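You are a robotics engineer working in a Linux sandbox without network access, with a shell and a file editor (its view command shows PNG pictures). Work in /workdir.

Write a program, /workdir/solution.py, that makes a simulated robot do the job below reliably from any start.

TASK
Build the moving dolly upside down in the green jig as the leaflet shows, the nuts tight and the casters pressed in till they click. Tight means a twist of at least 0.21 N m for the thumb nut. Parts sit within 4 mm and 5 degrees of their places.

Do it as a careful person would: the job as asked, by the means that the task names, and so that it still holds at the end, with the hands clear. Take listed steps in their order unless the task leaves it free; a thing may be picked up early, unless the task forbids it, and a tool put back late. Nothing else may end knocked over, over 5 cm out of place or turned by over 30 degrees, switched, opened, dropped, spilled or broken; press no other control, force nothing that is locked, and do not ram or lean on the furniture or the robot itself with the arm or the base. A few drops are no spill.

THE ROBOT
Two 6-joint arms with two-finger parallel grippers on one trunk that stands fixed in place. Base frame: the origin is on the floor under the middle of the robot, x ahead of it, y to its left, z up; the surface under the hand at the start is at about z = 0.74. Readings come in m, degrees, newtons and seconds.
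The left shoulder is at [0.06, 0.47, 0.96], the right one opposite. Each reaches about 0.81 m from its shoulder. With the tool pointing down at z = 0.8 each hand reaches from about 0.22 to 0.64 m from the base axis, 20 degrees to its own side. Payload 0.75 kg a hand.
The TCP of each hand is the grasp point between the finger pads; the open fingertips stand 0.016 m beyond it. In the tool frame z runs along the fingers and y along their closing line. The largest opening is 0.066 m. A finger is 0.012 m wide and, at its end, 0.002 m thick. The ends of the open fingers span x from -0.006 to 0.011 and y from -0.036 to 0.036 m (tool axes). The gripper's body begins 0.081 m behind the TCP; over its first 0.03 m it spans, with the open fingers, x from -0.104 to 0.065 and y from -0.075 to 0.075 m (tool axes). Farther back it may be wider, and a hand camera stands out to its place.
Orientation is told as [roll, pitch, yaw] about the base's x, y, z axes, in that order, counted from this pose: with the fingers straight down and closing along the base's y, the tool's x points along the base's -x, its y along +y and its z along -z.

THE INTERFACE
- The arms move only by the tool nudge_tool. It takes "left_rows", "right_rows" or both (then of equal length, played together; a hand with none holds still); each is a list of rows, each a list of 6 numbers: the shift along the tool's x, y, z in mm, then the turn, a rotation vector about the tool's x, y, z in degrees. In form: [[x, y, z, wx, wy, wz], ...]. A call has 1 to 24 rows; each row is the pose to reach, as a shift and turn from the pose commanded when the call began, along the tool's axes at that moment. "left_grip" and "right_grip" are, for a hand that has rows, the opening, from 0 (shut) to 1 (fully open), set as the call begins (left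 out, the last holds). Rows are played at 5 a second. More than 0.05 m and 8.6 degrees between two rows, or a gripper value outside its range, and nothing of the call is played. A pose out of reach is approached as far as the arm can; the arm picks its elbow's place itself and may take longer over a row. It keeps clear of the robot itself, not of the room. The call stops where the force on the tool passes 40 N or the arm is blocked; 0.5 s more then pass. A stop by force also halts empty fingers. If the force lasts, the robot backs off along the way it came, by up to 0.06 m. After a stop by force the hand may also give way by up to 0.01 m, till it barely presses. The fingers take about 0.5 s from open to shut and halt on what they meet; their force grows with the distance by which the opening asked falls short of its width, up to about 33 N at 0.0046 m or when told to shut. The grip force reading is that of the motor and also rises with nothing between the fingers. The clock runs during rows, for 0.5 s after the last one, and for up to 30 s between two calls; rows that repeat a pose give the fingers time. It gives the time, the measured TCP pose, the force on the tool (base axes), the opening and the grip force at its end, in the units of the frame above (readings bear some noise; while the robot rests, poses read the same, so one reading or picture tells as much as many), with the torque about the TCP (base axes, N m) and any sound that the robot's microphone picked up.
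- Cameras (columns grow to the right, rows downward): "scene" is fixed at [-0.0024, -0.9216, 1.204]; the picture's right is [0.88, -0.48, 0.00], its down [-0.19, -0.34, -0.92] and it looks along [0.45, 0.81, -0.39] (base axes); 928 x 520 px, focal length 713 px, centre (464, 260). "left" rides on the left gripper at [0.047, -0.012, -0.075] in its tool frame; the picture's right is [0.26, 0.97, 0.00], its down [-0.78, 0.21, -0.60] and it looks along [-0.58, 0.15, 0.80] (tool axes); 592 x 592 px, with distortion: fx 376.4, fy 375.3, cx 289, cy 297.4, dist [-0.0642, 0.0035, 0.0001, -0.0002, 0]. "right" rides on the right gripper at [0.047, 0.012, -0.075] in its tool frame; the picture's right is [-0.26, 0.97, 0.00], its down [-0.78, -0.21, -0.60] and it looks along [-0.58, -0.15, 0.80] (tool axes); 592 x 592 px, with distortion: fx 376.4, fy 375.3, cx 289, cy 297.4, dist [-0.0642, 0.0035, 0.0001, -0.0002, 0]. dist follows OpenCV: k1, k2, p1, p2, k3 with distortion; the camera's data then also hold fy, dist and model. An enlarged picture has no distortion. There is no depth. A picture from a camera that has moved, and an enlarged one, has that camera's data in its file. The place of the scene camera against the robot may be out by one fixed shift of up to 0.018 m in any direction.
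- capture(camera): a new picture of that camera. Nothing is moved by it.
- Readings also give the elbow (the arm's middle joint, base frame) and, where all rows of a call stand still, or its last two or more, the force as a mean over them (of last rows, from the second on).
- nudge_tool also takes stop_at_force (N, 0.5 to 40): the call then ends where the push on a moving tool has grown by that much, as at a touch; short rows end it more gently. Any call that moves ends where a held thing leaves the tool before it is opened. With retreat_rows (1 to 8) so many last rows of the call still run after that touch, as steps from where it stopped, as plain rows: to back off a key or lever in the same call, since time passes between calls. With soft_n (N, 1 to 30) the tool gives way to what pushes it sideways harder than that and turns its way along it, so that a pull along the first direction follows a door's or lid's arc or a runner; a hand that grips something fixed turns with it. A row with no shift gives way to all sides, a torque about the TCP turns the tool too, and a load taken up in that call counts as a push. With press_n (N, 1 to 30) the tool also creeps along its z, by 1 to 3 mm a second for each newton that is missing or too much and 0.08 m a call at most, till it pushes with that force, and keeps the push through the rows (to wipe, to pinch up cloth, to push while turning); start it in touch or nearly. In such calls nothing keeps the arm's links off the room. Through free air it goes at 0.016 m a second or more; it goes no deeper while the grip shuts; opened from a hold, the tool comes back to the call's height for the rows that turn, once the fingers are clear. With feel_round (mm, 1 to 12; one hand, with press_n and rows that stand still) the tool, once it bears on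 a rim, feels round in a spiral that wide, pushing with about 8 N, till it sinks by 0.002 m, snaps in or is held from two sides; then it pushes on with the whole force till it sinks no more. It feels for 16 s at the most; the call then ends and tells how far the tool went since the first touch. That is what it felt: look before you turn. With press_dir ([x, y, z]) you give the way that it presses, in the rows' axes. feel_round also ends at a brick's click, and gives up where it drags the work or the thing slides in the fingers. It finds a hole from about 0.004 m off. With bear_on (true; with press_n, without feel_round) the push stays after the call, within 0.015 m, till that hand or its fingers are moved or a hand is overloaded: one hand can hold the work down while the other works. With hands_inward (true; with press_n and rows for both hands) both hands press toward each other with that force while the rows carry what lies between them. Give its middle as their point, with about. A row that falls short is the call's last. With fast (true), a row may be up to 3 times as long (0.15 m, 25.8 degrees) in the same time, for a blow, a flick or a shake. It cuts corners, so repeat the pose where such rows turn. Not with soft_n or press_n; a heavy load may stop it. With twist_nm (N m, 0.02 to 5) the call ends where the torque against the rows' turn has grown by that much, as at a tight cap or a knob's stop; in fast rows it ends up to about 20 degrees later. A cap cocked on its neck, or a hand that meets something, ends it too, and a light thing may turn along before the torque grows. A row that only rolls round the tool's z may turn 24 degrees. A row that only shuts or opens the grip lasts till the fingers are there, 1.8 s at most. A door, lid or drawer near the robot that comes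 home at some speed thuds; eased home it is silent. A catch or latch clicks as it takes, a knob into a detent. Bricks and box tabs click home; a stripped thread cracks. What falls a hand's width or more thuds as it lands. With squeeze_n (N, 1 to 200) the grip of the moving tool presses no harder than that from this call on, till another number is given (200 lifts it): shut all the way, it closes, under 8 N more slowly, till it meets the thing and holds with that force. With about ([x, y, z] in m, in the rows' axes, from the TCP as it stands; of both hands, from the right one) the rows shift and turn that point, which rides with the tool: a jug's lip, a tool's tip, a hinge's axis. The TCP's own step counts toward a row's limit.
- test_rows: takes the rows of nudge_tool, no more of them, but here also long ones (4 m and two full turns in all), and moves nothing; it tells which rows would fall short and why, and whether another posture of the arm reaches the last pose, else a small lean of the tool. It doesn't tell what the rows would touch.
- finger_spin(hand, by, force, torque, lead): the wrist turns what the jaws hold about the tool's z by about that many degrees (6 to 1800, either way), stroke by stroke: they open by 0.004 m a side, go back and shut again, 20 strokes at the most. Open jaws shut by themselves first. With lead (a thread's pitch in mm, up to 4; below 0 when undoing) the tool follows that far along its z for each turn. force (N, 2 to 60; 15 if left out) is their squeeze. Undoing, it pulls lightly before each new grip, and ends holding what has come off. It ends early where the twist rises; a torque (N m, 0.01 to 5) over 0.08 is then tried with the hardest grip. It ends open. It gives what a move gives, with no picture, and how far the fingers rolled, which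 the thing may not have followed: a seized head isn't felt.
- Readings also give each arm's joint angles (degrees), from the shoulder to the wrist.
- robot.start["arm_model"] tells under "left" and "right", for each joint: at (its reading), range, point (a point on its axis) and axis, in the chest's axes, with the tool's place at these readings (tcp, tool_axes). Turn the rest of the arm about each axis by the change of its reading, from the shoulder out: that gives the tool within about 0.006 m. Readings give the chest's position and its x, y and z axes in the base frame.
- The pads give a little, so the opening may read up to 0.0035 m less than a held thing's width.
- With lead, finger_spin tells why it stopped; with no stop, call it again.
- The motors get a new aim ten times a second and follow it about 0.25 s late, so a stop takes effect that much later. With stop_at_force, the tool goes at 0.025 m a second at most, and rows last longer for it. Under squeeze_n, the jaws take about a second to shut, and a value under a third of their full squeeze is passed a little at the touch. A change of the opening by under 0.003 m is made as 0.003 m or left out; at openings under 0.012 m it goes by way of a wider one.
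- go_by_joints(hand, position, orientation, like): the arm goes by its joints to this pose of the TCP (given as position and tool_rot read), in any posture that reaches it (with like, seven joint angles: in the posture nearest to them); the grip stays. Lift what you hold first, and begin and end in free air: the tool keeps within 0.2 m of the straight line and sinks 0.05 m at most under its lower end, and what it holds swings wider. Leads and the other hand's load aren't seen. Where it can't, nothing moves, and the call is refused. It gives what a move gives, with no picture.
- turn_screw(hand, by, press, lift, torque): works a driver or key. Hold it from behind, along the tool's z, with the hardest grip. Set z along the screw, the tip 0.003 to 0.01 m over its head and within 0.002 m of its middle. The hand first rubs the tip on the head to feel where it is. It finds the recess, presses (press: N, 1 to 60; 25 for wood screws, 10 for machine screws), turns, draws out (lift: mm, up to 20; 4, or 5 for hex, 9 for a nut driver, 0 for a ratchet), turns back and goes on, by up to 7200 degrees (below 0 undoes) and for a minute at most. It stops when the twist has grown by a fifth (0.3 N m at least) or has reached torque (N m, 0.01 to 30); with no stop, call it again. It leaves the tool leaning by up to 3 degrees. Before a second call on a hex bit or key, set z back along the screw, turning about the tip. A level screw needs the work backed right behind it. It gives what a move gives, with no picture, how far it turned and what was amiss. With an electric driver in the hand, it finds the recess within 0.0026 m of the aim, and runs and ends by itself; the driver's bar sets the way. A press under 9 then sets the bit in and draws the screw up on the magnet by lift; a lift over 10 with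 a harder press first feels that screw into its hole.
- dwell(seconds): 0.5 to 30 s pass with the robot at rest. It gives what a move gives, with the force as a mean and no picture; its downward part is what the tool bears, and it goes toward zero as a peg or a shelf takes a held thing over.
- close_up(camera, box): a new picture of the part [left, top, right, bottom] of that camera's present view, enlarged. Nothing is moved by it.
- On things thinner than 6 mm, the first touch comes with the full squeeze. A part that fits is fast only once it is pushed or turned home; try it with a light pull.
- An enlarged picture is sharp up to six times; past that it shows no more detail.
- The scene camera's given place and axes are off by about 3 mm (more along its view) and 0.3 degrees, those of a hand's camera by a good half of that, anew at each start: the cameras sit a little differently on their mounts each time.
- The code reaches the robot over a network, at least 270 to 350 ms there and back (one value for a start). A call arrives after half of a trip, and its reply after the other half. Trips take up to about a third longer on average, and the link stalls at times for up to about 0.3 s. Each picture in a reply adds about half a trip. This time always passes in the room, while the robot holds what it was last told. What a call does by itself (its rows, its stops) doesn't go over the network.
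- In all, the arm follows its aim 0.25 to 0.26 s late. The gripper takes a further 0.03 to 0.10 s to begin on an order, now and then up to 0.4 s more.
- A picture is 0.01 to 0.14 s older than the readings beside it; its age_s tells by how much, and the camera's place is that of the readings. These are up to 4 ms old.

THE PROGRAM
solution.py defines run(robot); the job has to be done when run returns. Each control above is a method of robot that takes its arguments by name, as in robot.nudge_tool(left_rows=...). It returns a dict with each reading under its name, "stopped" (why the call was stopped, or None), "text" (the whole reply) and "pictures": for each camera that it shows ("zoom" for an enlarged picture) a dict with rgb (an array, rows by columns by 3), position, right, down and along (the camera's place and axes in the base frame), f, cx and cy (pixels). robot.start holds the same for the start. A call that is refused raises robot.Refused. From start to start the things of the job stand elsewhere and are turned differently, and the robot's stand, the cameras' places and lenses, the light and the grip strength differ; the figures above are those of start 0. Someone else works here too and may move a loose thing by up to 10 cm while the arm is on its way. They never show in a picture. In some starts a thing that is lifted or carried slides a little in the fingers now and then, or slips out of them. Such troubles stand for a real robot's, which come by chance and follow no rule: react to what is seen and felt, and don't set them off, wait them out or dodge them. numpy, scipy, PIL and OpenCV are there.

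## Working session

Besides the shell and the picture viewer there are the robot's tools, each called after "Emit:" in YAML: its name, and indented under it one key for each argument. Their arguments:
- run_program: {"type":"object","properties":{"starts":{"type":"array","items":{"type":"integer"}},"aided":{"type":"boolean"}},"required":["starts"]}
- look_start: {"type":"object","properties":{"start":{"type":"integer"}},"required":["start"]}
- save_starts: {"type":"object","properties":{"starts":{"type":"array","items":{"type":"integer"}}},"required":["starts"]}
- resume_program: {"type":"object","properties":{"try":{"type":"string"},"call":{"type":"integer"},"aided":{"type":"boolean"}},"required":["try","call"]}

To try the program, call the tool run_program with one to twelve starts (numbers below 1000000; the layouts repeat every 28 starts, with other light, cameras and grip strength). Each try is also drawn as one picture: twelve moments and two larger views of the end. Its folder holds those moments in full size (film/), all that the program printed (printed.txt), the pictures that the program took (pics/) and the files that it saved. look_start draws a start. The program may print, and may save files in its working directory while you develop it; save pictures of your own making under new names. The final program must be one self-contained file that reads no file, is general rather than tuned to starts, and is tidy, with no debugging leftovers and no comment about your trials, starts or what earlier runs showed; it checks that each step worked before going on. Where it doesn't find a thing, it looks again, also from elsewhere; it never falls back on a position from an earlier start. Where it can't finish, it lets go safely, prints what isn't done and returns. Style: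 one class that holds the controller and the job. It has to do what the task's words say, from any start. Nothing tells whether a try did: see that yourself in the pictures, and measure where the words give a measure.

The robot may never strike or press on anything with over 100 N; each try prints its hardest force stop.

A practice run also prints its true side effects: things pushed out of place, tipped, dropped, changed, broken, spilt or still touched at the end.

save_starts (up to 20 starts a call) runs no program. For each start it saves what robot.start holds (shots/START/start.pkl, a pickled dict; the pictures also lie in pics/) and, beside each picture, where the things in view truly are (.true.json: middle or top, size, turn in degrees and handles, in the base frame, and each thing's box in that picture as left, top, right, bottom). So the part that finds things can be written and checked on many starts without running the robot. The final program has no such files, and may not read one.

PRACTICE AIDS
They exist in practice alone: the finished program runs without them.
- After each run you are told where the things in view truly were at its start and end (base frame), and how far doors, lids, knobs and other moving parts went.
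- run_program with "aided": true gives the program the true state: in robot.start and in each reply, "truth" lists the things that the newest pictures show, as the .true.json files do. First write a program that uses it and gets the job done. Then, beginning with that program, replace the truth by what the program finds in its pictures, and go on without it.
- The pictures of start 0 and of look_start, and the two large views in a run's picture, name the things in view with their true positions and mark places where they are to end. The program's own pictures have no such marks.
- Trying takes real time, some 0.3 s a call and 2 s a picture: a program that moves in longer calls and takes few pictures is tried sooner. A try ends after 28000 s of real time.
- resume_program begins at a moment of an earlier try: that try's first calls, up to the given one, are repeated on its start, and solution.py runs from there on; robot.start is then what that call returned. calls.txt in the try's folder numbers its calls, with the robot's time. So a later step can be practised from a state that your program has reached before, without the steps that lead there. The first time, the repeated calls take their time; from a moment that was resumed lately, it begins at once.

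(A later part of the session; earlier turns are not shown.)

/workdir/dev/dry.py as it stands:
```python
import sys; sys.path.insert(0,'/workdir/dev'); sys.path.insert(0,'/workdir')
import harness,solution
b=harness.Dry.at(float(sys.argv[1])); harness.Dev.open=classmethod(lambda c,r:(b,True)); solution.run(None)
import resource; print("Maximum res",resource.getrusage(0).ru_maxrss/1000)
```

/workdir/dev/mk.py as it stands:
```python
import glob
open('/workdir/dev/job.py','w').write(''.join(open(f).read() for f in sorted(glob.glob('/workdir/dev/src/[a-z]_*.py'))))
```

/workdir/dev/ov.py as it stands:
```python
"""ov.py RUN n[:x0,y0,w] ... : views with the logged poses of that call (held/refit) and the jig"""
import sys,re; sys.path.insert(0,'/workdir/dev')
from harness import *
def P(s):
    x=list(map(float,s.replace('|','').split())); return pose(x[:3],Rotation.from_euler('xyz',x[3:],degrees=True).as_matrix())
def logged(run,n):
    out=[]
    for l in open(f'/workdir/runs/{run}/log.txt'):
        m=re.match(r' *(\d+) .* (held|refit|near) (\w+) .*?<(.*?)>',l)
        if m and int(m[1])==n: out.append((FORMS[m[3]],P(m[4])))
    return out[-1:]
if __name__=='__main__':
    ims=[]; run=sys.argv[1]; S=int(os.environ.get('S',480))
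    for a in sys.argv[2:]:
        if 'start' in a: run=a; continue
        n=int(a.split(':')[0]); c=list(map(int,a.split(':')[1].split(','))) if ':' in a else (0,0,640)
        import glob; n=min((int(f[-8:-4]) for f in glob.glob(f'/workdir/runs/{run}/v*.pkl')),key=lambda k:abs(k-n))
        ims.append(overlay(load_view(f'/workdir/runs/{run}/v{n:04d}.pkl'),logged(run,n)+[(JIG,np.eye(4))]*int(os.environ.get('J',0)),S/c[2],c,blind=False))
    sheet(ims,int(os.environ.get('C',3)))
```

```bash
cd /workdir; sed -n 401,790p dev/src/e_class.py
```

```text
        found = match_edges(thing.form, [thing.frame], views, spread, others) if thing.kind in ("caster", "washer") else likeliest()
        if found.score < 0.5:
            found = likeliest(found, match(thing.form, [thing.frame @ turns], views, spread, others))
        self.note("near", thing.kind, found.score, getattr(found, "frame", None))
        return found

    def perches(self, kind):
        """Groups of poses in which a kind may stand in a hole or hang on a peg or stud."""
        if kind == "caster":
            return [pose(place + Z) @ SYMMETRY["washer"] for place in self.mouths()]
        places = [spot(rail.frame, [x, 0, z]) for rail in self.all("rail") for x in (-PITCH_X, PITCH_X)
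                  for z in {"washer": (BAR + BOARD + 1, STUD - 3), "nut": (STUD - 4, STUD + 3)}.get(kind, ())]
        places += [spot(holder.frame, [x + aside, 0, z]) for holder in self.all("holder") if kind == "washer"
                   for aside, z in ((0, 17), (-15, 12), (15, 12)) for x in PEGS]
        tilts = slants((25, 45, 65))
        return [pose(place + 6 * tilts[:, :, 2] * [1, 1, 0], tilts) if kind == "washer" else pose(place) @ TWISTS for place in places]

    def recheck(self, lost, views):
        """Sees whether the loose things round a lost one are still in their places."""
        for other in self.loose_things():
            if other is not lost and self.gap_between(lost, other) < 50 and best_views(views, other.form, other.frame, 1):
                found = self.near(other, views)
                other.frame, other.score = found.frame if found.score > SURE else other.frame, found.score

    def seek(self, kind, views, area, others):
        """The best match of a kind within an area: on a perch, lying flat, or askew on other things."""
        best = likeliest()
        for guesses in self.perches(kind):
            if best.score < 0.5 and area[cell_of(guesses[0, :3, 3])] and plausible(FORMS[kind], guesses[0], others):
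                best = likeliest(best, match(FORMS[kind], [guesses], views, loose(1.5, 2, 6, 10), others))
                if best.score < 0.5 and kind == "washer":
                    best = likeliest(best, match_edges(FORMS[kind], guesses, views, loose(2, 2, 10, 1), others))
        for levels, askew in (((0,), False), ((5, JIG_TOP, 25, 35, 51), True)):
            if best.score < 0.5:
                best = likeliest(best, *sightings(kind, views, area, levels, others, 1, askew))
        self.note("seek", kind, best.score, getattr(best, "frame", None))
        return best

    def inspect(self, thing, views, ring, others):
        """Adds views round the place of a thing, keeping the hands above wherever it may be. Returns its best match."""
        distance, spread, radius = (((180, 15, 110), (240, 90, 220)), ((280, 40, 130), (320, 130, 260)))[int(thing.form.size > 100)][ring]
        place, height = thing.frame[:3, 3], np.clip(top_of(thing), 50, 120)
        doubt = self.add("unknown", pose(place * [1, 1, 0]), shape([lathe([(100, 0), (100, height)])], 200))
        try:
            views += self.views_around(place, distance, spread)
        finally:
            self.forget(doubt)
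        if ring == 0:
            self.recheck(thing, views)
        best = self.near(thing, views)
        if best.score < 0.5:
            best = likeliest(best, self.seek(thing.kind, views, self.area & (norm(PLAN - place[:2], axis=2) < radius), others))
        return best

    def locate(self, kind, lost=None):
        """Looks for a thing of a kind: where it was lost, then farther and farther from there.

        What only might be the thing gets a closer look, and is ruled out if it is not.
        """
        views, others = [], self.known(lost)
        for stage in range(0 if lost else 2, 4):
            if stage < 2:
                best = self.inspect(lost, views, stage, others)
            else:
                views += [view for arm in self.arms for view in self.tour(arm, 380 - 50 * stage)]
                best = self.seek(kind, views, self.area, others)
            for _ in range(1 if stage < 2 else 3):
                if 0.25 < best.score <= (SURE if stage < 2 else 0.55):
                    suspect = SimpleNamespace(kind=kind, form=FORMS[kind], frame=best.frame, score=0.0)
                    best = self.inspect(suspect, [], 0, others)
                    if best.score > SURE:
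                        return best
                    if stage > 1:
                        others.append(suspect)
                        best = self.seek(kind, views, self.area, others)
            if best.score > SURE:
                return best
        raise Lost(f"a {kind} is not to be found")

    def relocate(self, thing):
        thing.score = 0.0
        try:
            found = self.locate(thing.kind, thing)
        except Lost:
            self.forget(thing)
            raise
        thing.frame, thing.score = found.frame, found.score

    @staticmethod
    def gap_between(thing, other):
        return min(-depth_in(a, carry(b.frame, b.form.hull)).max() for a, b in ((thing, other), (other, thing)))

    def loose_things(self):
        return [thing for thing in self.things if thing.kind in GRIPS and thing.home is None]

    def spare(self, kind, seat):
        """A loose thing of a kind, near a seat and well seen; it is looked for afresh if none is known."""
        known = [thing for thing in self.loose_things() if thing.kind == kind]
        if known:
            return min(known, key=lambda thing: (thing.setbacks, thing.score < SURE, norm(thing.frame[:3, 3] - seat[:3, 3])))
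        return self.discover(kind)

    def discover(self, kind):
        found = self.locate(kind)
        return self.add(kind, found.frame, score=found.score)

    def refit(self, thing, views, spread):
        """Fits a thing to some views near where it is thought to be."""
        near = neighbours(thing.form, thing.frame, self.visible(thing))
        found = refine(thing.form, thing.frame, views, spread, near, slack=0.7 * (len(views) > 1))
        self.note("refit", thing.kind, found.quality, found.count, found.frame, step_to(found.frame, thing.frame))
        return found

    # ------------------------------------------------------------ handling

    def choose(self, thing, goals, fitting, toll, lenient=False, without=()):
        """The next move of a thing towards its goals, each stop on the way costing a toll.

        Returns the arm, the tool's pose on the thing, the grip's width and where the move may end; or None.
        """
        grips, turns, room = GRIPS[thing.kind], SYMMETRY[thing.kind], self.room(thing, *without)
        count, own = len(grips.costs), np.tile(grips.costs, 2)

        def table(frames, options=np.arange(2 * count), lenient=False):
            turned, columns = (frames[:, None] @ turns).reshape(-1, 4, 4), []
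            for k, arm in enumerate(self.arms):
                mine = options[options // count == k] % count
                columns.append(efforts(arm, room, turned, grips.poses[mine], grips.widths[mine], thing.kind == "caster", lenient))
                columns[-1][np.ix_(np.abs(turned[:, 2, 1]) < 0.9, grips.purposes[mine] == "shift")] = np.inf
            return np.hstack(columns).reshape(len(frames), len(turns), -1)

        first = table(thing.frame[None], lenient=lenient)[0] + own
        last = 2 * table(goals).min((0, 1)) + own + np.where(fitting & np.tile(grips.purposes != "fit", 2), np.inf, 0)
        rest = last.copy()
        if np.isfinite(first.min()) and (first + last).min() > toll + 2:
            few = np.union1d(*(np.argsort(cost)[:None if thing.kind == "caster" else 60] for cost in (first.min(0), last)))
            stops = np.r_[self.holes(thing), self.parking(thing, 120000 // len(few) // len(turns))]
            between = table(stops, few).min(1) + 1.5 * (stops[:, 2, 3:] > 33) if len(stops) else np.full((1, len(few)), np.inf)
            for _ in range(3):
                via = between + toll + (between + own[few] + rest[few]).min(1, keepdims=True)
                rest[few] = np.minimum(last[few], via.min(0))
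        self.note("plans", (first + last).min(), (first + rest).min(), lenient, len(without))
        if not np.isfinite((first + rest).min()):
            return None
        way, option = np.unravel_index((first + rest).argmin(), first.shape)
        if rest[option] < last[option]:
            goals = stops[via[:, np.searchsorted(few, option)] < rest[option] + 0.5]
        return self.arms[option // count], turns[way] @ grips.poses[option % count], grips.widths[option % count], goals

    def parking(self, thing, count, rests=None):
        """Some poses in which a thing can be laid down for a while, well inside the table's edges."""
        room, others, frames = self.room(thing), self.known(thing), []
        inner = cv2.erode(np.uint8(self.table), np.ones((13 if thing.form.size > 100 else 25,) * 2, np.uint8)) > 0
        rests = rests_of(thing.kind) if rests is None else rests
        for _ in range(5000):
            frame = shifted(rests[self.dice.integers(len(rests))], self.dice.uniform([-160, -420, 0], [180, 400, 0]))
            if len(frames) < count and inner[cell_of(carry(frame, thing.form.corners))].all():
                level = resting_height(room, thing.form, frame)
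                if level is not None and (level < 1 or level > 30 and plausible(thing.form, shifted(frame, level * Z), others) == 1):
                    frames.append(shifted(frame, level * Z))
        return np.array(frames).reshape(-1, 4, 4)

    def sockets(self):
        return [spot(board.frame, [x, 0, BOARD]) for board in self.all("board") if board.home is not None for x in (-SOCKET_Y, SOCKET_Y)]

    def mouths(self):
        """The holes that take a caster: those of the rack and, once the nuts are on, the sockets."""
        places = [spot(rack.frame, [x, 0, RACK_TOP]) for rack in self.all("rack") for x in RACK_HOLES]
        return places + self.sockets() * (sum(nut.home is not None for nut in self.all("nut")) == COUNTS["nut"])

    def holes(self, thing):
        """Poses from which a thing, if it is a caster, can drop into a free hole."""
        frames = (pose(np.reshape(self.mouths(), (-1, 1, 3)) + DROP * Z) @ SYMMETRY["washer"]).reshape(-1, 4, 4)
        body = thing.form.hull[thing.form.hull[:, 2] >= 0]
        return frames[(thing.kind == "caster") & (clearance(self.room(thing), carry(frames, body)).min(1) > 6)]

    def jaw_gap(self, thing, tool, width):
        """The opening that leaves as much room outside the fingers as inside."""
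        openings = np.minimum(width + np.array([5, 7, 10, 14, 30 if thing.kind == "caster" else 14]), 66)
        outside = hand_gap(self.room(thing), np.tile(tool, (len(openings), 1, 1)), openings)
        return openings[np.argmax(np.minimum((openings - width) / 2, outside + 1 + (outside > 3.5) * 15))]

    @staticmethod
    def way_out(thing, tool):
        """The direction in which open fingers leave a thing, and how far they have to go."""
        if thing.form.size > 100:
            return unit(Z - tool[2, 1] * tool[:3, 1]), 14
        up = -tool[:3, 2] if thing.kind == "caster" else unit(Z - tool[2, 1] * tool[:3, 1])
        return up, ((carry(thing.frame, thing.form.corners) - spot(tool, TIP)) @ up).max()

    def pick(self, arm, thing, grip, width):
        """Takes a thing, lifts it and measures how it sits in the fingers."""
        self.use(arm)
        tool = thing.frame @ grip
        up, low = self.way_out(thing, tool)
        heights = low + np.arange(10, 110, 5)
        hovers = shifted(tool, heights[:, None] * up)
        cost = np.abs(heights - low - 25) / 10 + strain(joints_for(arm, hovers)) / 3 + 3 * np.maximum(8 - self.gaps(arm, hovers, 66), 0)
        high = heights[cost.argmin()]
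        self.go(arm, joints_for(arm, shifted(tool, high * up)), 66)
        found = self.refit(thing, [self.look(arm)], loose(2, 1.5, 3, 3) if thing.kind == "caster" else loose(2, 0.5, 0.7, 2))
        if found.quality < 0.42:
            raise Trouble(f"the {thing.kind} is not where it was")
        thing.frame = found.frame
        tool = thing.frame @ grip
        opening = self.jaw_gap(thing, tool, width)
        way = self.ramp(arm, tool, spot(tool, TIP), opening, up)
        self.follow(arm, way(np.linspace(high, low + 6, 5)[1:]), grip=opening)
        self.follow(arm, way(np.linspace(low + 6, 7, 4 + int(low / 12))[1:]))
        self.follow(arm, way([4, 1.5, 0]))
        if thing.kind == "washer" and spot(grip, TIP)[2] > -1:
            self.play(arm, way([-1.5, -3]))
        self.grip(arm, 0)
        self.note("closed", self.opening(arm), self.reading[arm.name + "_gripper_force"], step_to(tool, self.tool(arm)))
        arm.held, arm.inside, arm.width = thing, inverse(self.tool(arm)) @ thing.frame, width
        if not self.holding(arm):
            arm.held = None
            self.grip(arm, opening)
            self.glide(arm, shifted(tool, high * up))
            raise Trouble(f"the fingers missed the {thing.kind}")
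        for other in self.loose_things():
            other.score *= other is thing or self.gap_between(thing, other) > 2
        self.glide(arm, shifted(tool, 30 * (Z if thing.kind == "caster" else up)), 5)
        self.check_hold(arm)

    def grip(self, arm, opening, **options):
        self.send(arm, [arm.sent] * 2, opening, **options)

    def holding(self, arm):
        return arm.width - 6 < self.opening(arm) < arm.width + 5

    def check_hold(self, arm):
        """Measures how the held thing sits in the fingers, where it may have swung or slid. Returns the view."""
        thing, view = arm.held, self.look(arm)
        tool = view.frame @ arm.fingers
        thing.frame = tool @ arm.inside
        if self.opening(arm) < 2:
            arm.held = None
            raise Trouble(f"the {thing.kind} has slipped out")

        def fitted(frame):
            return refine(thing.form, frame, [view], loose(2, 2, 3, 3), reaches=(14, 9, 5, 3))

        fits = [fitted(thing.frame)]
        fits += map(fitted, tool @ slips(thing.form) @ arm.inside if fits[0].quality < 0.64 else ())
        fits += map(fitted, thing.frame @ SLIDES if thing.form.size > 100 else ())
        found = max(fits, key=lambda found: found.quality - 0.06 * norm(found.frame[:3, 2] - thing.frame[:3, 2]) + 0.02 * (found is fits[0]))
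        self.note("held", thing.kind, self.opening(arm), found.quality, found.count, found.frame, step_to(found.frame, thing.frame))
        thing.score = found.quality * self.holding(arm)
        if found.quality > 0.35:
            thing.frame, arm.inside = found.frame, inverse(tool) @ found.frame
        return view

    def awkwardness(self, arm, frames):
        """How hard it is for an arm to have the thing it holds at each of some poses."""
        return efforts(arm, self.room(), frames, inverse(arm.inside)[None], np.array([arm.width]), lenient=True)[:, 0]

    def bring(self, arm, goals, height):
        """Carries the held thing to some height above the easiest of its goals. Returns that goal."""
        frames = (goals[:, None] @ SYMMETRY[arm.held.kind]).reshape(-1, 4, 4)
        cost = self.awkwardness(arm, frames) + 0.05 * np.abs(joints_for(arm, frames @ inverse(arm.inside)) - self.joints(arm)).max(1)
        self.note("bring", cost.min(), frames[cost.argmin()])
        if not np.isfinite(cost.min()):
            raise Trouble(f"the {arm.held.kind} cannot be brought to its place in this grip")
        goal = frames[cost.argmin()]
        self.go(arm, joints_for(arm, shifted(goal, height * Z) @ inverse(arm.inside)))
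        return goal

    def let_go(self, arm):
        """Opens the fingers and lifts them clear."""
        thing, tool = arm.held, self.tool(arm)
        thing.frame, arm.held = tool @ arm.inside, None
        self.grip(arm, self.jaw_gap(thing, tool, max(arm.width, self.opening(arm))))
        up, low = self.way_out(thing, tool)
        self.glide(arm, shifted(tool, (low + 25) * up))

    def set_down(self, arm, goals):
        """Lays the held thing down, or stands it in a hole, and sees how it has come to rest."""
        thing = arm.held
        goal = self.bring(arm, goals, 32)
        view = self.check_hold(arm)
        if thing.kind == "caster" and any(norm(goal[:3, 3] - mouth - DROP * Z) < 1 for mouth in self.mouths()):
            goal = self.lower_in(arm, self.offset(view, goal[:3, 3]) @ goal, STEM - DROP)
            self.glide(arm, goal @ inverse(arm.inside), 2)
            goal = shifted(goal, -DROP * Z)
        else:
            way = self.ramp(arm, goal @ inverse(arm.inside), goal[:3, 3], arm.width)
            self.follow(arm, way([26, 20, 14, 8]))
            if thing.score > 0.35:
                self.play(arm, way([5, 2, 0, -2]))
        self.let_go(arm)
        thing.frame = goal
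        found = self.near(thing, [self.look(arm)])
        if found.score > SURE:
            thing.frame, thing.score = found.frame, found.score
        else:
            self.relocate(thing)

    def fetch(self, thing, goals, fitting=True):
        """Gets a thing into a hand that can take it to one of the goals, by way of stops if need be."""
        for toll in (5, 7, 9, 12, 20, 40, 40):
            if thing.score < SURE:
                self.relocate(thing)
            if fitting and self.make_room(thing, goals[0]):
                continue
            if thing.form.size > 100 and thing.frame[2, 2] < 0.5 and goals[0, 2, 2] > 0.9:
                self.roll_back(thing)
                continue
            move = self.choose(thing, goals, fitting, toll) or self.choose(thing, goals, fitting, toll, lenient=True)
            if not move and self.free(thing, goals, fitting):
                raise Trouble(f"the {thing.kind} was hemmed in")
            if not move:
                break
            arm, grip, width, ends = move
            self.note("fetch", thing.kind, arm.name, grip, width, ends[0])
            self.pick(arm, thing, grip, width)
            if ends is goals:
                return arm
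            self.set_down(arm, ends)
        raise Stuck(f"no arm can take the {thing.kind} where it has to go")

    def put(self, thing, places):
        if not len(places):
            raise Stuck(f"there is no room for the {thing.kind}")
        self.set_down(self.fetch(thing, places, fitting=False), places)

    def roll_back(self, bar):
        """Sets a toppled bar down on its edge, so that it tips back onto its underside."""
        self.put(bar, self.parking(bar, 40, (rests_of(bar.kind)[:, None] @ rolled(bar.kind, [45, -45])).reshape(-1, 4, 4)))

    def stow(self, thing):
        """Puts a loose thing somewhere else, a caster in the rack."""
        for places in (self.holes(thing), self.parking(thing, 30)):
            with suppress(Stuck):
                return self.put(thing, places[(norm(places[:, :2, 3] - thing.frame[:2, 3], axis=1) > 70) & (places[:, 2, 3] < 33)])
        raise Stuck(f"the {thing.kind} cannot be cleared away")

    def clear_away(self, thing, *waiting):
        """Stows a thing, if that can be done, while another waits for it. Returns whether it was."""
        self.note("clear", thing.kind, thing.frame)
        before, self.waiting = self.waiting, self.waiting + waiting
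        try:
            self.persist(self.stow, thing, patience=5)
        except (Lost, Stuck):
            thing.setbacks += 1
            return False
        finally:
            self.waiting = before
        return True

    def make_room(self, thing, seat):
        """Clears away what lies on a thing, at its seat or, for a bar, in the jig. Returns whether there was anything."""
        cleared = False
        for other in self.loose_things():
            if other is not thing and any(touching(other, frame[:3, 3], thing.form.size + 160) for frame in (thing.frame, seat)):
                room = relief([other])
                on_it = clearance(room, carry(thing.frame, thing.form.points) + 3 * Z).min() < 0 and middle_of(other)[2] > middle_of(thing)[2]
                at_seat = clearance(room, carry(seat, thing.form.points)).min() < 6
                in_jig = thing.form.size > 100 > other.form.size and (np.abs(other.frame[:2, 3]) < JIG.corners[:, :2].max(0)).all()
                if on_it or at_seat or in_jig:
                    cleared |= self.clear_away(other, thing)
        return cleared

    def free(self, thing, goals, fitting):
        """Clears away a neighbour that keeps the hands from a thing. Returns whether it did."""
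        others = [other for other in self.loose_things() if not among(other, (thing, *self.waiting)) and self.gap_between(thing, other) < 70]
        others = sorted(others, key=lambda other: self.gap_between(thing, other))[:min(3, 4 - len(self.waiting))]
        others.sort(key=lambda other: not self.choose(thing, goals, fitting, 5, True, (other,)))
        return any(self.clear_away(other, thing) for other in others)

    def offset(self, view, point, *without):
        """The small move by which a view shows the jig and what is built in it displaced, near a point."""
        built = [thing for thing in self.visible(*without) if thing.home is not None and touching(thing, point, 130)]
        near = [thing for thing in self.visible() if not among(thing, built) and touching(thing, point, 200)]
        found = refine(joined(built), np.eye(4), [view], pivoted(loose(0.8, 0.5, 0.15, 0.2), point), near, reaches=(8, 4, 3))
        self.note("offset", found.quality, found.count, step_to(found.frame @ pose(point), pose(point)))
        return found.frame if found.quality > 0.35 and found.count > 40 else np.eye(4)

    def standing(self, arm, goal):
        """How far the held thing's feet are from where they would be at a goal, along the goal's axes."""
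        self.check_hold(arm)
        self.note("over", step_to(arm.held.frame, goal))
        if arm.held.score < 0.35:
            raise Trouble(f"the {arm.held.kind} is not seen in the fingers")
        feet = feet_of(arm.held.kind)
        return carry(inverse(goal) @ arm.held.frame, feet) - feet

    def lower_in(self, arm, goal, depth):
        """Feels for guides whose mouth is some depth above a goal, until the held thing is in. Returns the goal as felt."""
        thing, first = arm.held, arm.inside
```

```bash
cd /workdir; sed -n 791,1118p dev/src/e_class.py
```

```text
        search, drift = Search(thing.kind, self.dice), np.zeros(2)
        entry, limit = shifted(goal, depth * Z), rad(6 if thing.kind == "caster" and arm.width != 27 else 25)
        for attempt in range(16):
            if thing.score < 0.35 or norm(arm.inside[:3, 2] - first[:3, 2]) > limit or self.awkwardness(arm, entry[None])[0] > 99:
                break
            aim = search.aim()
            aside = np.r_[goal[:2, :2] @ (aim[:2] - drift), 0, 0, 0, aim[2]]
            way = self.ramp(arm, entry @ inverse(arm.inside), entry[:3, 3], arm.width)
            self.follow(arm, way([6, 14, 17, 14, 11] if attempt else [22, 18, 14, 11], aside))
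            self.follow(arm, way([9, 7, 5], aside), 0.6)
            for heights in ([3, 1, -1, -2.5, -4], [-5.5, -7]):
                self.play(arm, way(heights, aside))
                feet = self.standing(arm, goal)
                sunk, landed = depth - feet[:, 2].max(), feet.mean(0)[:2]
                self.note("tap", aim * [1, 1, 57.3], landed, sunk, feet[-1, 2] - feet[0, 2])
                if sunk > 2.5 and norm(landed - aim[:2]) < 4 and thing.frame[2, 2] > (0.82 if thing.kind == "washer" else 0.97):
                    return goal @ pose(np.r_[landed, 0], about(Z, (feet[-1, 1] - feet[0, 1]) / 200))
                if sunk < 0.3 and heights[-1] > -5:
                    break
            search.failed(feet)
            drift = np.clip(drift + 0.4 * (landed - aim[:2]), -2, 2)
        raise Trouble(f"the {thing.kind} does not go in")

    def work_down(self, arm, goal, enough):
        """Brings the held thing down its guides to near enough its goal, rocking it where it catches."""
        self.glide(arm, shifted(goal, -1.5 * Z) @ inverse(arm.inside), 4)
        for radius in (2, 3.5, 5, 5, 7, 0):
            height = self.standing(arm, goal)[:, 2].max()
            if height < enough:
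                return
            tool, angle = shifted(goal, (height - 1) * Z) @ inverse(arm.inside), np.arange(18) * 0.7 + radius
            path = joints_for(arm, shifted(tool, radius * np.c_[np.cos(angle), np.sin(angle), 0 * angle]))
            self.play(arm, path + pushing(arm, path[0], -2 * Z, tool[:3, 3]))
            self.glide(arm, shifted(goal, max(height - 8, -1.5) * Z) @ inverse(arm.inside), 4)
            if step_to(self.tool(arm) @ arm.inside, goal)[2] < height - 5:
                self.glide(arm, shifted(goal, -1.5 * Z) @ inverse(arm.inside), 4)
        raise Trouble(f"the {arm.held.kind} does not go down")

    def withdraw(self, arm):
        """Gets a hand clear after trouble, with what it holds set down."""
        thing = arm.held
        if thing and not self.holding(arm):
            self.grip(arm, 0)
        if thing and self.opening(arm) < 2:
            thing.frame, thing.score, arm.held = self.tool(arm) @ arm.inside, 0.0, None
        if arm.held:
            self.glide(arm, shifted(self.tool(arm), np.clip(140 - spot(self.tool(arm), TIP)[2], 0, 45) * Z), 5)
            self.check_hold(arm)
            as_it_is = pose(np.zeros(3), SYMMETRY["washer"][:, :3, :3] @ thing.frame[:3, :3])
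            as_it_is = shifted(as_it_is, -carry(as_it_is[0], thing.form.corners)[:, 2].min() * Z)
            holes = self.holes(thing)
            holes = holes[(norm(holes[:, :2, 3] - thing.frame[:2, 3], axis=1) > 20) & (thing.score > 0.35)]
            anyhow = self.parking(thing, 100, as_it_is)
            for places in (self.parking(thing, 100), holes, anyhow, shifted(anyhow, 4 * Z), shifted(anyhow, 15 * Z)):
                if len(places) and self.awkwardness(arm, (places[:, None] @ SYMMETRY[thing.kind]).reshape(-1, 4, 4)).min() < 12:
                    break
            self.set_down(arm, places)
        elif spot(self.tool(arm), TIP)[2] < 130:
            self.grip(arm, min(self.opening(arm) + 10, 66))
            exits = shifted(self.tool(arm), 60 * unit(np.outer([0.2, 1, 3, 9], Z) - self.tool(arm)[:3, 2]))
            free = np.isfinite(strain(joints_for(arm, exits))) * np.minimum(self.gaps(arm, exits, 66), 8)
            self.glide(arm, exits[free.argmax()])

    def persist(self, step, thing, *arguments, patience=9):
        """Does a step with a thing; after trouble, finds that thing again and starts over."""
        again = False
        while True:
            try:
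                if again:
                    for arm in self.arms:
                        self.withdraw(arm)
                    if thing.home is not None:
                        thing.frame = thing.home
                        return None
                    self.relocate(thing)
                return step(thing, *arguments)
            except Trouble as trouble:
                self.note("TROUBLE", trouble)
                again, patience = True, patience - {Lost: 9, Stuck: 5}.get(type(trouble), 1)
                if patience <= 0:
                    raise

    def lay(self, thing, seat, depth, fall=0):
        """Lays a thing into guides whose mouth is some depth above its seat; it may slide down the last bit."""
        if not self.seated(thing, seat):
            goal, depth = shifted(seat, fall * Z), depth - fall
            arm = self.fetch(thing, goal[None])
            goal = self.bring(arm, goal[None], depth + 24)
            felt = self.lower_in(arm, self.offset(self.check_hold(arm), goal[:3, 3]) @ goal, depth)
            self.work_down(arm, pose(felt[:3, 3], thing.frame[:3, :3]) if fall else felt, min(depth / 2.2, 5))
            self.let_go(arm)
            thing.frame = shifted(felt, -fall * Z)
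            self.confirm(arm, thing, seat)
        thing.home, thing.frame = seat, moved(seat, self.miss(thing, seat) * [1, 1, 0, 0, 0, 1])

    @staticmethod
    def miss(thing, seat):
        """The step from a seat to a thing, as far as its symmetry tells."""
        steps = step_to(thing.frame, seat @ SYMMETRY[thing.kind])
        return steps[norm(steps[:, 3:], axis=1).argmin()]

    def seated(self, thing, seat):
        miss, flat = self.miss(thing, seat), thing.kind == "washer"
        rise = top_of(thing) - carry(seat, thing.form.corners)[:, 2].max()
        return thing.score > SURE and norm(miss[:2]) < 4 and abs(rise) < 3.5 + 3 * flat and norm(miss[3:]) < rad(5 + 10 * flat)

    def confirm(self, arm, thing, seat):
        """Checks that a thing sits in its seat."""
        view = self.look(arm)
        found = self.refit(thing, [view], loose(2, 1, 1, 1))
        thing.frame, thing.score = found.frame, found.quality
        thing.frame = inverse(self.offset(view, seat[:3, 3])) @ found.frame
        self.note("laid", thing.kind, self.miss(thing, seat))
        if not self.seated(thing, seat):
            raise Trouble(f"the {thing.kind} does not lie in its place")

    # ------------------------------------------------------------ nuts

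    def sweep(self, arm, nut, inside):
        """The headings through which a hand can turn a nut clockwise without letting go."""
        headings = -rad(np.arange(0, 720, 4))
        tools = pose(np.r_[nut.frame[:2, 3], SEATED], about(Z, headings[:90])) @ inverse(inside)
        good = strain(joints_for(arm, tools)) < 8
        good[good] = hand_gap(self.room(nut), tools[good], 42) > 1
        runs = np.split(np.arange(180), np.flatnonzero(~np.tile(good, 2)))
        return headings[max(runs, key=len)[1:]][:80]

    def stroke(self, arm, centre, headings, grip, **options):
        """Sets the fingers, then turns the hand about a stud, following the thread."""
        upright = arm.inside[2, 2] < -0.99
        count = int(abs(headings[-1] - headings[0]) / rad(21 if upright else 7.5)) + 2
        headings = np.linspace(headings[0], headings[-1], count)[1:]
        sink = PITCH * np.minimum(headings - headings[0], 0) / (2 * np.pi)
        path = joints_for(arm, pose(centre + sink[:, None] * Z, about(Z, headings)) @ inverse(arm.inside))
        options.setdefault("lead", 0.5 if upright else 0.8)
        reply = self.play(arm, path, grip, pause=2 * (grip is not None), fast=upright and count > 2, **options)
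        if grip:
            arm.trim = arm.trim + 0.5 * (path[-1] - self.joints(arm))
        return reply

    def nut_on(self, arm, nut, stud):
        """Where the arm's camera shows the middle of a nut on its stud, and how high it sits."""
        view = self.look(arm)
        nut.frame = pose(nut.frame[:3, 3], about(Z, np.arctan2(nut.frame[1, 0], nut.frame[0, 0])))
        found = self.refit(nut, [view], loose(1.5, 1.5, 0.7, 8))
        nut.frame, offset = found.frame, self.offset(view, stud)
        place = spot(inverse(offset), found.frame[:3, 3])
        self.note("NUT", place, "in tool", inverse(self.tool(arm)) @ found.frame)
        if found.quality < 0.35 or min(norm(seen[:2] - stud[:2]) for seen in (place, nut.frame[:3, 3])) > 4.5:
            raise Trouble("the nut is not on its stud")
        height = np.clip(place[2], SEATED, stud[2] + NUT - NOSE)
        return nut.frame[:3, 3].copy(), height

    def tighten(self, arm, centre, headings):
        """Turns a seated nut in small steps until the twist is high or the fingers ride over its corners."""
        self.grip(arm, 0)
        least, lean = self.opening(arm), -arm.inside[2, 2]
        for heading in np.arange(headings[0], headings[-1] + rad(5), -rad(5))[:20]:
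            reply = self.stroke(arm, centre, [heading, heading - rad(5)], None)
            twist = -self.tool(arm)[:3, 2] @ reply[arm.name + "_ft_torque"]
            least = min(least, self.opening(arm))
            self.note("step", twist, self.opening(arm))
            if twist > 0.15 + 0.35 * lean or (self.opening(arm) > least + 1.1 and twist > 0.15 + 0.15 * lean):
                return True
        return False

    def screw_on(self, nut, seat):
        """Sets a nut on the plain nose of a stud, runs it down and tightens it."""
        stud = np.r_[seat[:2, 3], JIG_TOP + STUD]
        if norm(nut.frame[:2, 3] - stud[:2]) > 4 or nut.frame[2, 2] < 0.9 and nut.frame[2, 2] > -0.9:
            arm = self.fetch(nut, pose([stud + (NUT - NOSE) * Z]))
            goal = self.bring(arm, pose([stud + (NUT - NOSE) * Z]), NOSE + 24)
            seen = self.offset(self.check_hold(arm), stud) @ goal
            self.lower_in(arm, seen, NOSE)
            self.let_go(arm)
            nut.frame = goal
        holds = [(arm, inverse(pose(np.zeros(3), leaning(lean)) @ pose([-1.5 * bool(lean), 0, -12.5])), abs(lean) / 5)
                 for arm in self.arms for lean in range(-45, 46, 5)]
        arm, inside, _ = max(holds, key=lambda hold: len(self.sweep(hold[0], nut, hold[1])) - hold[2] + 3 * (hold[0] is self.right))
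        headings, arm.inside = self.sweep(arm, nut, inside), inside
        self.note("sweep", arm.name, inside, np.degrees(headings[[0, -1]]))
        if len(headings) < 12:
            raise Stuck("no arm can turn the nut")
        self.use(arm)
        self.go(arm, joints_for(arm, pose(nut.frame[:3, 3] + 28 * Z, about(Z, headings[0])) @ inverse(inside)), 42)
        centre, height = self.nut_on(arm, nut, stud)
        way = self.ramp(arm, pose(centre, about(Z, headings[0])) @ inverse(inside), centre, 42)
        self.follow(arm, way([22, 16, 10]))
        self.follow(arm, way([6, 3, 0]))
        seated = tight = False
        for _ in range(int(rad(4500) / (headings[0] - headings[-1])) + 3):
            if seated:
                seated, tight = False, self.tighten(arm, centre, headings)
            elif height > stud[2] + NUT - NOSE - 1:
                seated = self.stroke(arm, centre - 2 * Z, headings, 0, lead=0.8, twist_nm=0.3)["stopped"]
            else:
                seated = self.stroke(arm, centre, headings, 0, twist_nm=0.3 if height > SEATED + 2 else 0.18)["stopped"]
            if tight:
                break
            now = self.tool(arm) @ inside
            reached = headings[np.cos(headings - np.arctan2(now[1, 0], now[0, 0])).argmax()]
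            nut.frame = shifted(nut.frame, (max(height - PITCH * (headings[0] - reached) / (2 * np.pi), SEATED) - height) * Z)
            self.stroke(arm, centre, [reached, headings[0]], 42)
            centre, height = self.nut_on(arm, nut, stud)
        self.grip(arm, 42)
        self.glide(arm, shifted(self.tool(arm), 30 * Z))
        if not tight or self.nut_on(arm, nut, stud)[1] > SEATED + 3.5:
            raise Trouble("the nut does not run down tight")
        nut.home, nut.frame, nut.score = seat, pose(seat[:3, 3], nut.frame[:3, :3]), 1.0

    # ------------------------------------------------------------ casters

    def press_in(self, caster, seat):
        """Stands a caster in its socket and pushes it straight down, harder and harder, until it clicks."""
        arm = self.fetch(caster, seat[None])
        self.bring(arm, seat[None], STEM + 24)
        seen = self.offset(self.check_hold(arm), seat[:3, 3]) @ seat
        seen = self.lower_in(arm, seen, STEM)
        self.glide(arm, seen @ inverse(arm.inside), 3)
        self.check_hold(arm)
        posture = joints_for(arm, seen @ inverse(arm.inside))
        for force in range(4, 37, 3):
            reply = self.play(arm, [posture + pushing(arm, posture, -force * Z, seen[:3, 3])])
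            self.note("press", force, reply[arm.name + "_ft_force"], step_to(self.tool(arm) @ arm.inside, seen))
            if "snap" in reply["text"] or "click" in reply["text"]:
                caster.home = seat
            if caster.home is not None or norm(reply[arm.name + "_ft_force"]) > 34:
                break
        self.play(arm, [posture + pushing(arm, posture, -share * force * Z, seen[:3, 3]) for share in (0.7, 0.4, 0.2, 0)])
        self.let_go(arm)
        caster.frame = seen
        if caster.home is None:
            raise Trouble("the caster does not click in")
        self.confirm(arm, caster, seat)

    # ------------------------------------------------------------ the job

    def mount(self, kind, seat, step, *arguments):
        """Builds in one part; if the nearest is out of reach or sight, it turns to another."""
        for tries_left in range(3, -1, -1):
            thing = None
            try:
                thing = self.spare(kind, seat)
                self.persist(step, thing, seat, *arguments)
                return self.note("DONE", kind)
            except (Lost, Stuck):
                if not tries_left:
                    raise
                if thing:
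                    thing.setbacks += 1

    def measure(self, *kinds):
        """Looks at the jig from its four corners and notes where the parts of some kinds lie in it."""
        views, parts = [], [thing for thing in self.visible() if thing.kind in GRIPS and thing.home is not None]
        for x, y in ((1, 1), (-1, 1), (-1, -1), (1, -1)):
            arm, corner = self.left if y > 0 else self.right, np.array([PITCH_X * x, RAIL_Y * y, 30])
            self.use(arm)
            views.append(self.view_of(arm, corner, 230, [0.15 - 0.15 * x, -0.3 * y, -1]))
            views[-1].frame = inverse(self.offset(views[-1], corner, *parts)) @ views[-1].frame
        for thing in parts:
            if thing.kind in kinds:
                spread = loose(1.5, 0.2, 0.1, 0.7) if thing.form.size > 100 else loose(2, 1.5, 2, 4)
                found = self.refit(thing, best_views(views, thing.form, thing.frame, 3) or views, spread)
                self.note("measured", thing.kind, found.quality, step_to(found.frame, thing.home))
                if found.quality > SURE and thing.form.size > 100:
                    thing.frame = found.frame
                if found.quality > SURE and norm(step_to(found.frame, thing.home)[:3]) > 4.5:
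                    print(f"A {thing.kind} seems to be out of its place.")

    def studs(self, height):
        """Seats on the studs, the one hardest to reach first."""
        places = [spot(board.frame, [x, 0, 0]) for board in self.all("board") for x in (-RAIL_Y, RAIL_Y)]
        studs = np.array([spot(rail.frame, [x, 0, 0]) for rail in self.all("rail") for x in (-PITCH_X, PITCH_X)])
        places = [(place + studs[norm(studs - place, axis=1).argmin()]) / 2 for place in places]
        return [pose([x, y, height]) for x, y, _ in sorted(places, key=lambda place: -place[0] - 2 * place[1])]

    def lay_bars(self):
        for kind, y in (("rail", -RAIL_Y), ("slat", 0), ("rail", RAIL_Y)):
            self.mount(kind, pose([0, y, JIG_TOP]), self.lay, 7.7)
        self.measure("rail", "slat")

    def lay_boards(self):
        for side in (1, -1):
            ends = sorted((max(carry(rail.frame, np.outer([-1, 1], [PITCH_X, 0, BAR])), key=lambda end: side * end[0])
                           for rail in self.all("rail")), key=lambda end: end[1])
            seat = pose(np.r_[np.mean(ends, 0)[:2], JIG_TOP + BAR], about(Z, np.arctan2(*(ends[1] - ends[0])[1::-1])))
            self.mount("board", seat, self.lay, STUD - BAR)
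            self.measure("rail", "slat", "board")

    def lay_washers(self):
        for holder in self.all("holder"):
            pegs = carry(holder.frame, np.array([[x, 0, 17] for x in PEGS]))
            for thing in self.loose_things():
                if thing.kind != "washer" and depth_in(thing, pegs).max() > -13:
                    self.clear_away(thing)
        for seat in self.studs(SEATED - NUT - 1):
            self.mount("washer", seat, self.lay, JIG_TOP + STUD - seat[2, 3] + 1, 6)

    def screw_nuts(self):
        for seat in self.studs(SEATED):
            self.mount("nut", seat, self.screw_on)
        self.measure("board")

    def press_casters(self):
        for place in sorted(self.sockets(), key=lambda place: -place[0] - 2 * place[1]):
            self.mount("caster", pose(place, about(Z, -np.pi / 2)), self.press_in)
        self.measure("board", "nut", "caster")

    def build(self):
        """Does the leaflet's steps in their order and leaves the hands clear."""
        steps = {"finding the parts": self.survey, "the rails and the slat": self.lay_bars, "the boards": self.lay_boards,
                 "the washers": self.lay_washers, "the nuts": self.screw_nuts, "the casters": self.press_casters}
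        try:
            for name, step in list(steps.items()):
                step()
                del steps[name]
        except Trouble as trouble:
            print(f"Stopped because {trouble}. Not done: {'; '.join(steps)}.")
        for arm in self.arms:
            for step in (self.withdraw, self.withdraw, self.park):
                try:
                    step(arm)
                except Trouble as trouble:
                    print(f"While clearing the hands: {trouble}.")


def run(robot):
    Builder(robot).build()
```

```bash
cd /workdir; python3 dev/mk.py; timeout 550 python3 dev/dry.py 131.4 2>&1 | tail -40; cat dev/sm; cat dev/lg; cat dev/t5.py | head -30
```

```text
  477 c18 fetch nut right <7.4 0.0 9.8 | 180.0 -30.0 180.0> 27.70 <78.0 100.0 68.6 | 0.0 0.0 0.0>
  507 c19 sweep left <1.5 0.0 12.5 | 180.0 -40.0 180.0> [-340. -468.]
  732 c19 DONE nut
  732 c19 plans 1.80 1.80 False 0
  732 c19 fetch nut right <2.6 1.9 12.3 | -180.0 -10.0 -144.0> 27.70 <-78.0 100.0 68.6 | 0.0 0.0 0.0>
  767 c20 sweep right <-0.0 0.0 12.5 | 180.0 0.0 180.0> [-136. -452.]
  870 c20 DONE nut
  870 c20 plans 1.60 1.60 False 0
  870 c20 fetch nut right <-0.3 -1.0 13.0 | 180.0 0.0 72.0> 27.70 <78.0 -100.0 68.6 | 0.0 0.0 0.0>
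  906 c20 sweep right <-0.0 0.0 12.5 | 180.0 0.0 180.0> [-164. -480.]
  1009 c21 DONE nut
  1009 c21 plans 5.30 5.30 False 0
  1009 c21 fetch nut right <-3.5 0.0 13.2 | 180.0 20.0 180.0> 27.70 <-78.0 -100.0 68.6 | 0.0 0.0 0.0>
  1041 c21 sweep right <-0.0 0.0 12.5 | 180.0 0.0 180.0> [-152. -468.]
  1142 c21 DONE nut
  1169 c22 MARK screw_nuts
  1169 c24 plans inf 20.43 False 0
  1169 c24 fetch caster right <15.8 12.0 43.5 | 90.0 90.0 0.0> 50.00 <-43.0 -213.2 16.5 | 93.5 0.0 60.0>
  1197 c26 plans inf 15.43 False 0
  1197 c26 fetch caster right <2.1 17.8 9.6 | 172.7 -44.8 -84.8> 35.00 <-78.0 142.0 59.0 | 0.0 0.0 180.0>
  1240 c27 plans 2.69 2.69 False 0
  1240 c27 fetch caster left <1.3 0.0 33.1 | 180.0 20.0 180.0> 27.00 <78.0 142.0 51.0 | 0.0 0.0 -90.0>
  1285 c27 DONE caster
  1285 c29 plans inf 15.98 False 0
  1285 c29 fetch caster right <3.2 9.8 -17.3 | -0.0 -72.0 72.0> 9.20 <-106.4 -239.3 16.5 | 93.5 0.0 60.0>
  1319 c32 plans inf 10.18 False 0
  1319 c32 fetch caster right <2.0 17.0 8.5 | 171.6 -51.7 -83.4> 35.00 <42.1 -320.3 27.1 | 0.0 0.0 60.0>
  1354 c32 plans 0.89 0.89 False 0
  1354 c32 fetch caster right <12.3 0.0 31.0 | 180.0 -20.0 180.0> 27.00 <-78.0 142.0 51.0 | 0.0 0.0 -90.0>
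  1395 c32 DONE caster
  1395 c32 plans 0.22 0.22 False 0
  1395 c32 fetch caster right <4.2 0.0 33.3 | 180.0 10.0 180.0> 27.00 <78.0 -142.0 51.0 | 0.0 0.0 -90.0>
  1434 c33 DONE caster
  1434 c35 plans inf 7.89 False 0
  1434 c35 fetch caster right <2.0 17.0 8.5 | 171.6 -51.7 -83.4> 35.00 <42.1 -320.3 27.1 | 0.0 0.0 60.0>
  1474 c35 plans 0.22 0.22 False 0
  1474 c35 fetch caster right <4.2 0.0 33.3 | 180.0 10.0 180.0> 27.00 <-78.0 -142.0 51.0 | 0.0 0.0 -90.0>
  1514 c35 DONE caster
  1539 c35 MARK press_casters
Maximum res 202.912
#!/bin/bash
# sm RUNNO : one-line-per-event summary
for d in /workdir/runs/$1_start*; do echo "== $(basename $d)"; grep -E 'TROUBLE|DONE|MARK|Error|clear|heard' $d/log.txt | sed -E 's/^ *([0-9]+) +([0-9]+)\.[0-9] c[0-9]+ +/\1|\2 /; s/>> [a-z_]+ heard: /~/; s/TROUBLE /!/; s/ call [0-9]+//; s/DONE /+/; s/(was stopped: ).*hand\): /\1/; s/the //g' | cut -c1-70 | awk -v ORS='; ' '{ if ($2 ~ /^\+/ || $2 ~ /^~/) print $2; else print }'; echo; done
#!/bin/bash
# lg RUN [pattern]
grep -E "${2:-.}" /workdir/runs/$1/log.txt | sed -E 's/^ *([0-9]+) +([0-9]+)\.[0-9] c[0-9]+/\1 \2s/' | cut -c1-${W:-150}
import sys; sys.path.insert(0,'dev')
from harness import *
import glob,re
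from ov import P
def views(run,n=28):
    arms={x.name:x for x in pickle.load(open(f'/workdir/runs/{run}/arms.pkl','rb'))}
    return [load_view(f,arms[pickle.load(open(f,'rb'))['arm']]) for f in sorted(glob.glob(f'/workdir/runs/{run}/v*.pkl'))[:n]]
def surveyed(run):
    out=[]
    for l in open(f'runs/{run}/log.txt'):
        m=re.match(r' *\d+ +[\d.]+ c\d+ (board|rack|rail|slat|holder|caster|nut|washer) <(.*?)> ([\d.]+)',l)
        if m: out.append(SimpleNamespace(kind=m[1],form=FORMS[m[1]],frame=P(m[2]),score=float(m[3])))
    return out
if __name__=='__main__':
  for run in sorted(glob.glob('runs/03[24]_*')):
    run=run[5:]
    if not os.path.exists(f'runs/{run}/arms.pkl'): continue
    V=views(run); T=surveyed(run); out=[]
    if run.endswith('24'):
        for t in T:
            if t.kind=='rack': t.frame=pose([4,-320,0])
            if t.kind=='slat': t.frame=pose([168,2,0],about(Z,np.pi/2))
    for kind in ('slat','rack','holder'):
        t=[t for t in T if t.kind==kind][0]; top=t.form.points[t.form.normals[:,2]>.9]; C=[]
        for v in best_views(V,t.form,t.frame,4):
            px=project(v,carry(t.frame,top*[.95,.7,1])); px=px[(np.abs(px-320)<318).all(1)&~lookup(v.blind,px)]
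            C.append(np.median(np.log(lookup(v.rgb,px)+6.)-v.table,0))
        C=np.array(C); out.append('%s g %.2f..%.2f r-b %.2f..%.2f'%(kind,C[:,1].min(),C[:,1].max(),(C[:,0]-C[:,2]).min(),(C[:,0]-C[:,2]).max()))
    print(run[9:].rjust(2),' | '.join(out))
```

```bash
cd /workdir; W=170 dev/lg 035_start34 | sed -n '/MARK survey/,$p' | grep -v follow | head -80
```

```text
66 140s MARK survey call 66
66 140s clear caster <-82.4 -160.0 20.7 | -6.3 36.3 78.2>
66 140s plans 0.22 0.22 False 0
66 140s fetch caster right <4.2 0.0 33.3 | 180.0 10.0 180.0> 27.00 <-108.2 -321.2 26.7 | 0.0 0.0 0.0>
69 161s refit caster 0.61 320 <-83.5 -160.1 21.6 | -5.1 36.2 78.9> [-1.1 -0.1 0.9 | 0.25 0.90 -0.00]
73 169s closed 26.20 32.90 [-0.3 -0.9 0.4 | 0.03 -0.12 -0.03]
75 172s held caster 26.20 0.60 432 <-84.2 -162.2 51.1 | -5.0 36.9 79.2> [0.0 -0.5 0.1 | -0.39 -0.01 0.26]
75 172s bring 0.03 <41.8 -321.1 27.0 | 0.0 0.0 0.0>
77 178s held caster 26.20 0.60 438 <40.8 -320.9 57.0 | -0.2 0.6 -0.1> [-0.0 -0.0 -0.0 | -0.07 0.19 -0.06]
77 178s offset 0.75 82 [-0.6 -0.2 -0.2 | 0.00 -0.01 0.02]
81 185s held caster 26.20 0.60 439 <41.1 -320.7 30.2 | -0.0 -0.1 -0.2> [-0.0 -0.1 0.0 | -0.21 -0.02 -0.21]
81 185s over [-0.1 0.5 3.3 | -0.02 -0.09 -0.22]
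81 185s tap [0. 0. 0.] [-0.06  0.48] 4.67 0.00
85 193s near caster 0.53 <40.7 -320.9 19.7 | 0.4 0.7 0.6>
85 193s plans 0.00 0.00 False 0
85 193s fetch rail right <3.0 0.0 23.0 | 180.0 0.0 180.0> 56.00 <0.0 -100.0 12.0 | 0.0 0.0 0.0>
87 197s refit rail 0.76 421 <-45.2 -236.5 -0.3 | 0.4 0.0 0.5> [-0.4 -0.0 -0.1 | 0.45 0.18 0.01]
91 205s closed 55.60 32.60 [-0.2 -0.8 0.4 | 0.19 -0.07 0.28]
93 207s held rail 55.60 0.71 412 <-45.4 -236.0 27.4 | 0.1 -0.1 0.6> [0.4 0.8 -0.5 | -0.28 -0.10 -0.21]
93 207s bring 0.03 <0.0 -100.0 12.0 | 0.0 0.0 0.0>
95 210s held rail 55.60 0.67 409 <-2.0 -102.0 40.9 | -0.7 -0.1 0.1> [-0.2 -0.2 -0.2 | -0.41 -0.16 0.03]
95 210s offset 0.70 108 [-0.7 -0.3 -0.4 | -0.02 0.07 -0.02]
99 217s held rail 55.60 0.72 409 <-0.5 -100.0 14.9 | 0.3 0.3 -0.1> [0.3 0.1 0.2 | 0.21 0.13 -0.03]
99 217s over [0.2 0.3 3.3 | 0.33 0.18 -0.12]
99 217s tap [0. 0. 0.] [0.15 0.27] 4.09 -0.62
101 219s held rail 55.60 0.71 407 <0.3 -100.2 11.7 | -0.0 -0.1 -0.0> [-0.1 -0.0 -0.0 | -0.02 -0.11 0.01]
101 219s over [0.8 -0.2 0.1 | -0.02 -0.21 0.11]
104 223s refit rail 0.71 333 <-0.0 -99.9 11.9 | 0.3 0.0 -0.0> [0.5 0.1 0.2 | 0.30 -0.04 0.13]
104 223s offset 0.68 174 [-0.5 -0.4 -0.4 | -0.03 0.11 0.03]
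104 223s laid rail [0.5 0.5 0.3 | 0.30 -0.08 -0.04]
104 223s DONE rail
104 223s plans inf 19.66 False 0
104 223s fetch slat right <-70.6 2.6 23.1 | 166.2 -29.3 6.8> 40.00 <33.5 -199.9 0.0 | 0.0 0.0 0.0>
106 230s refit slat 0.77 184 <177.0 5.6 -0.4 | 0.2 -0.2 94.8> [-1.5 -0.4 -0.3 | 0.36 0.21 0.10]
110 237s closed 39.50 33.10 [-1.7 0.1 -0.8 | -0.23 0.30 -0.37]
112 240s held slat 39.50 0.71 189 <170.4 1.5 21.3 | -10.5 0.2 94.8> [3.0 0.3 3.8 | 0.84 -11.69 0.44]
112 240s bring 0.23 <-12.9 -218.9 0.0 | 0.0 0.0 180.0>
114 246s held slat 39.50 0.70 189 <-13.1 -218.5 32.1 | 0.3 -0.2 179.9> [0.2 -0.0 -0.1 | -0.22 0.12 -0.08]
119 254s near slat 0.61 <-18.6 -219.6 -0.4 | -1.0 -0.0 -179.8>
119 254s plans 0.00 0.00 False 0
119 254s fetch slat right <-3.0 0.0 23.0 | 180.0 0.0 -0.0> 40.00 <0.0 0.0 12.0 | 0.0 0.0 0.0>
121 259s refit slat 0.78 240 <-12.3 -218.7 -1.0 | -1.2 0.1 -179.7> [6.3 0.9 -0.6 | 0.20 -0.14 0.09]
125 266s closed 39.20 33.10 [-0.6 0.9 0.1 | -0.01 0.03 0.30]
127 269s held slat 39.20 0.79 278 <-11.3 -219.7 27.7 | -0.5 -0.2 -179.6> [2.2 -0.8 -0.4 | -0.32 0.11 -0.24]
127 269s bring 0.04 <0.0 0.0 12.0 | 0.0 0.0 180.0>
128 272s   >> nudge_tool stopped in row 6 (right hand): the held thing left the tool; the commanded pose is now the measured one
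129 273s TROUBLE the right arm was stopped: stopped in row 6 (right hand): the held thing left the tool; the commanded pose is now the measured one
138 293s near slat 0.11 <-6.7 -123.9 103.1 | 0.1 1.9 179.3>
138 293s seek slat 0.40 <-1.6 -106.4 41.4 | -3.5 0.1 0.0>
145 315s near slat 0.07 <2.5 -116.4 100.7 | 5.2 5.2 178.7>
145 315s near nut 0.66 <159.7 -149.2 7.1 | -0.4 -0.0 28.3>
145 315s near slat 0.31 <1.3 -104.6 43.0 | -9.3 -0.4 -0.2>
145 315s seek slat 0.18 <-3.7 -96.7 42.1 | 26.6 0.0 -1.3>
152 335s near slat 0.08 <4.5 -121.2 105.4 | 5.0 4.5 178.5>
152 335s seek slat 0.38 <-5.7 -277.1 0.3 | 0.3 0.1 -4.0>
159 357s near caster 0.63 <85.9 -360.8 16.2 | 93.2 0.2 -97.6>
159 357s near caster 0.53 <40.8 -320.4 20.4 | 0.4 0.5 0.4>
159 357s near slat 0.00 None
159 357s seek slat 0.37 <57.0 -131.0 52.3 | -16.0 16.8 162.8>
186 407s seek slat 0.37 <-0.7 -106.6 41.6 | -4.3 0.8 0.1>
193 430s near slat 0.00 <8.9 -196.3 115.3 | -0.8 -4.2 -176.1>
193 430s near nut 0.74 <159.6 -149.2 7.1 | -0.1 0.2 48.7>
193 430s near slat 0.25 <-1.5 -102.5 42.4 | -6.0 -2.7 -0.8>
193 430s seek slat 0.36 <-5.1 -96.5 38.6 | 11.6 0.2 -0.1>
193 430s seek slat 0.30 <-16.6 303.1 43.1 | 17.1 -0.5 -2.7>
200 456s near board 0.80 <28.8 305.3 -1.3 | 1.8 -0.1 177.3>
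200 456s near board 0.75 <-8.4 214.1 -0.8 | 0.6 -0.1 174.9>
200 456s near rail 0.54 <9.7 413.1 -2.6 | 2.4 -1.0 15.0>
200 456s near slat 0.19 <-13.8 309.2 45.9 | 11.2 -1.6 -2.9>
200 456s seek slat 0.52 <-27.1 217.7 30.9 | 30.8 -0.1 174.9>
200 456s plans 12.67 12.67 False 0
200 456s fetch slat left <-30.6 1.3 23.3 | 173.1 -29.8 3.5> 40.00 <0.0 0.0 12.0 | 0.0 0.0 0.0>
202 467s refit slat 0.56 325 <-26.9 219.5 30.1 | 27.8 -2.0 173.8> [0.1 1.8 -0.8 | 3.22 1.57 -1.15]
206 475s closed 0.00 22.90 [-0.2 -0.5 -0.1 | -0.37 -0.10 0.06]
208 479s TROUBLE the fingers missed the slat
216 496s near board 0.77 <29.1 305.8 -1.1 | -1.6 0.1 177.2>
216 496s near board 0.76 <-8.1 213.5 -0.4 | 1.0 -0.1 174.9>
216 496s near slat 0.24 <-25.4 213.1 32.9 | 30.8 0.5 175.0>
216 496s seek slat 0.40 <-48.1 224.7 31.9 | -24.5 0.9 175.1>
222 516s near board 0.72 <29.2 306.6 -1.7 | -2.0 0.0 177.2>
```

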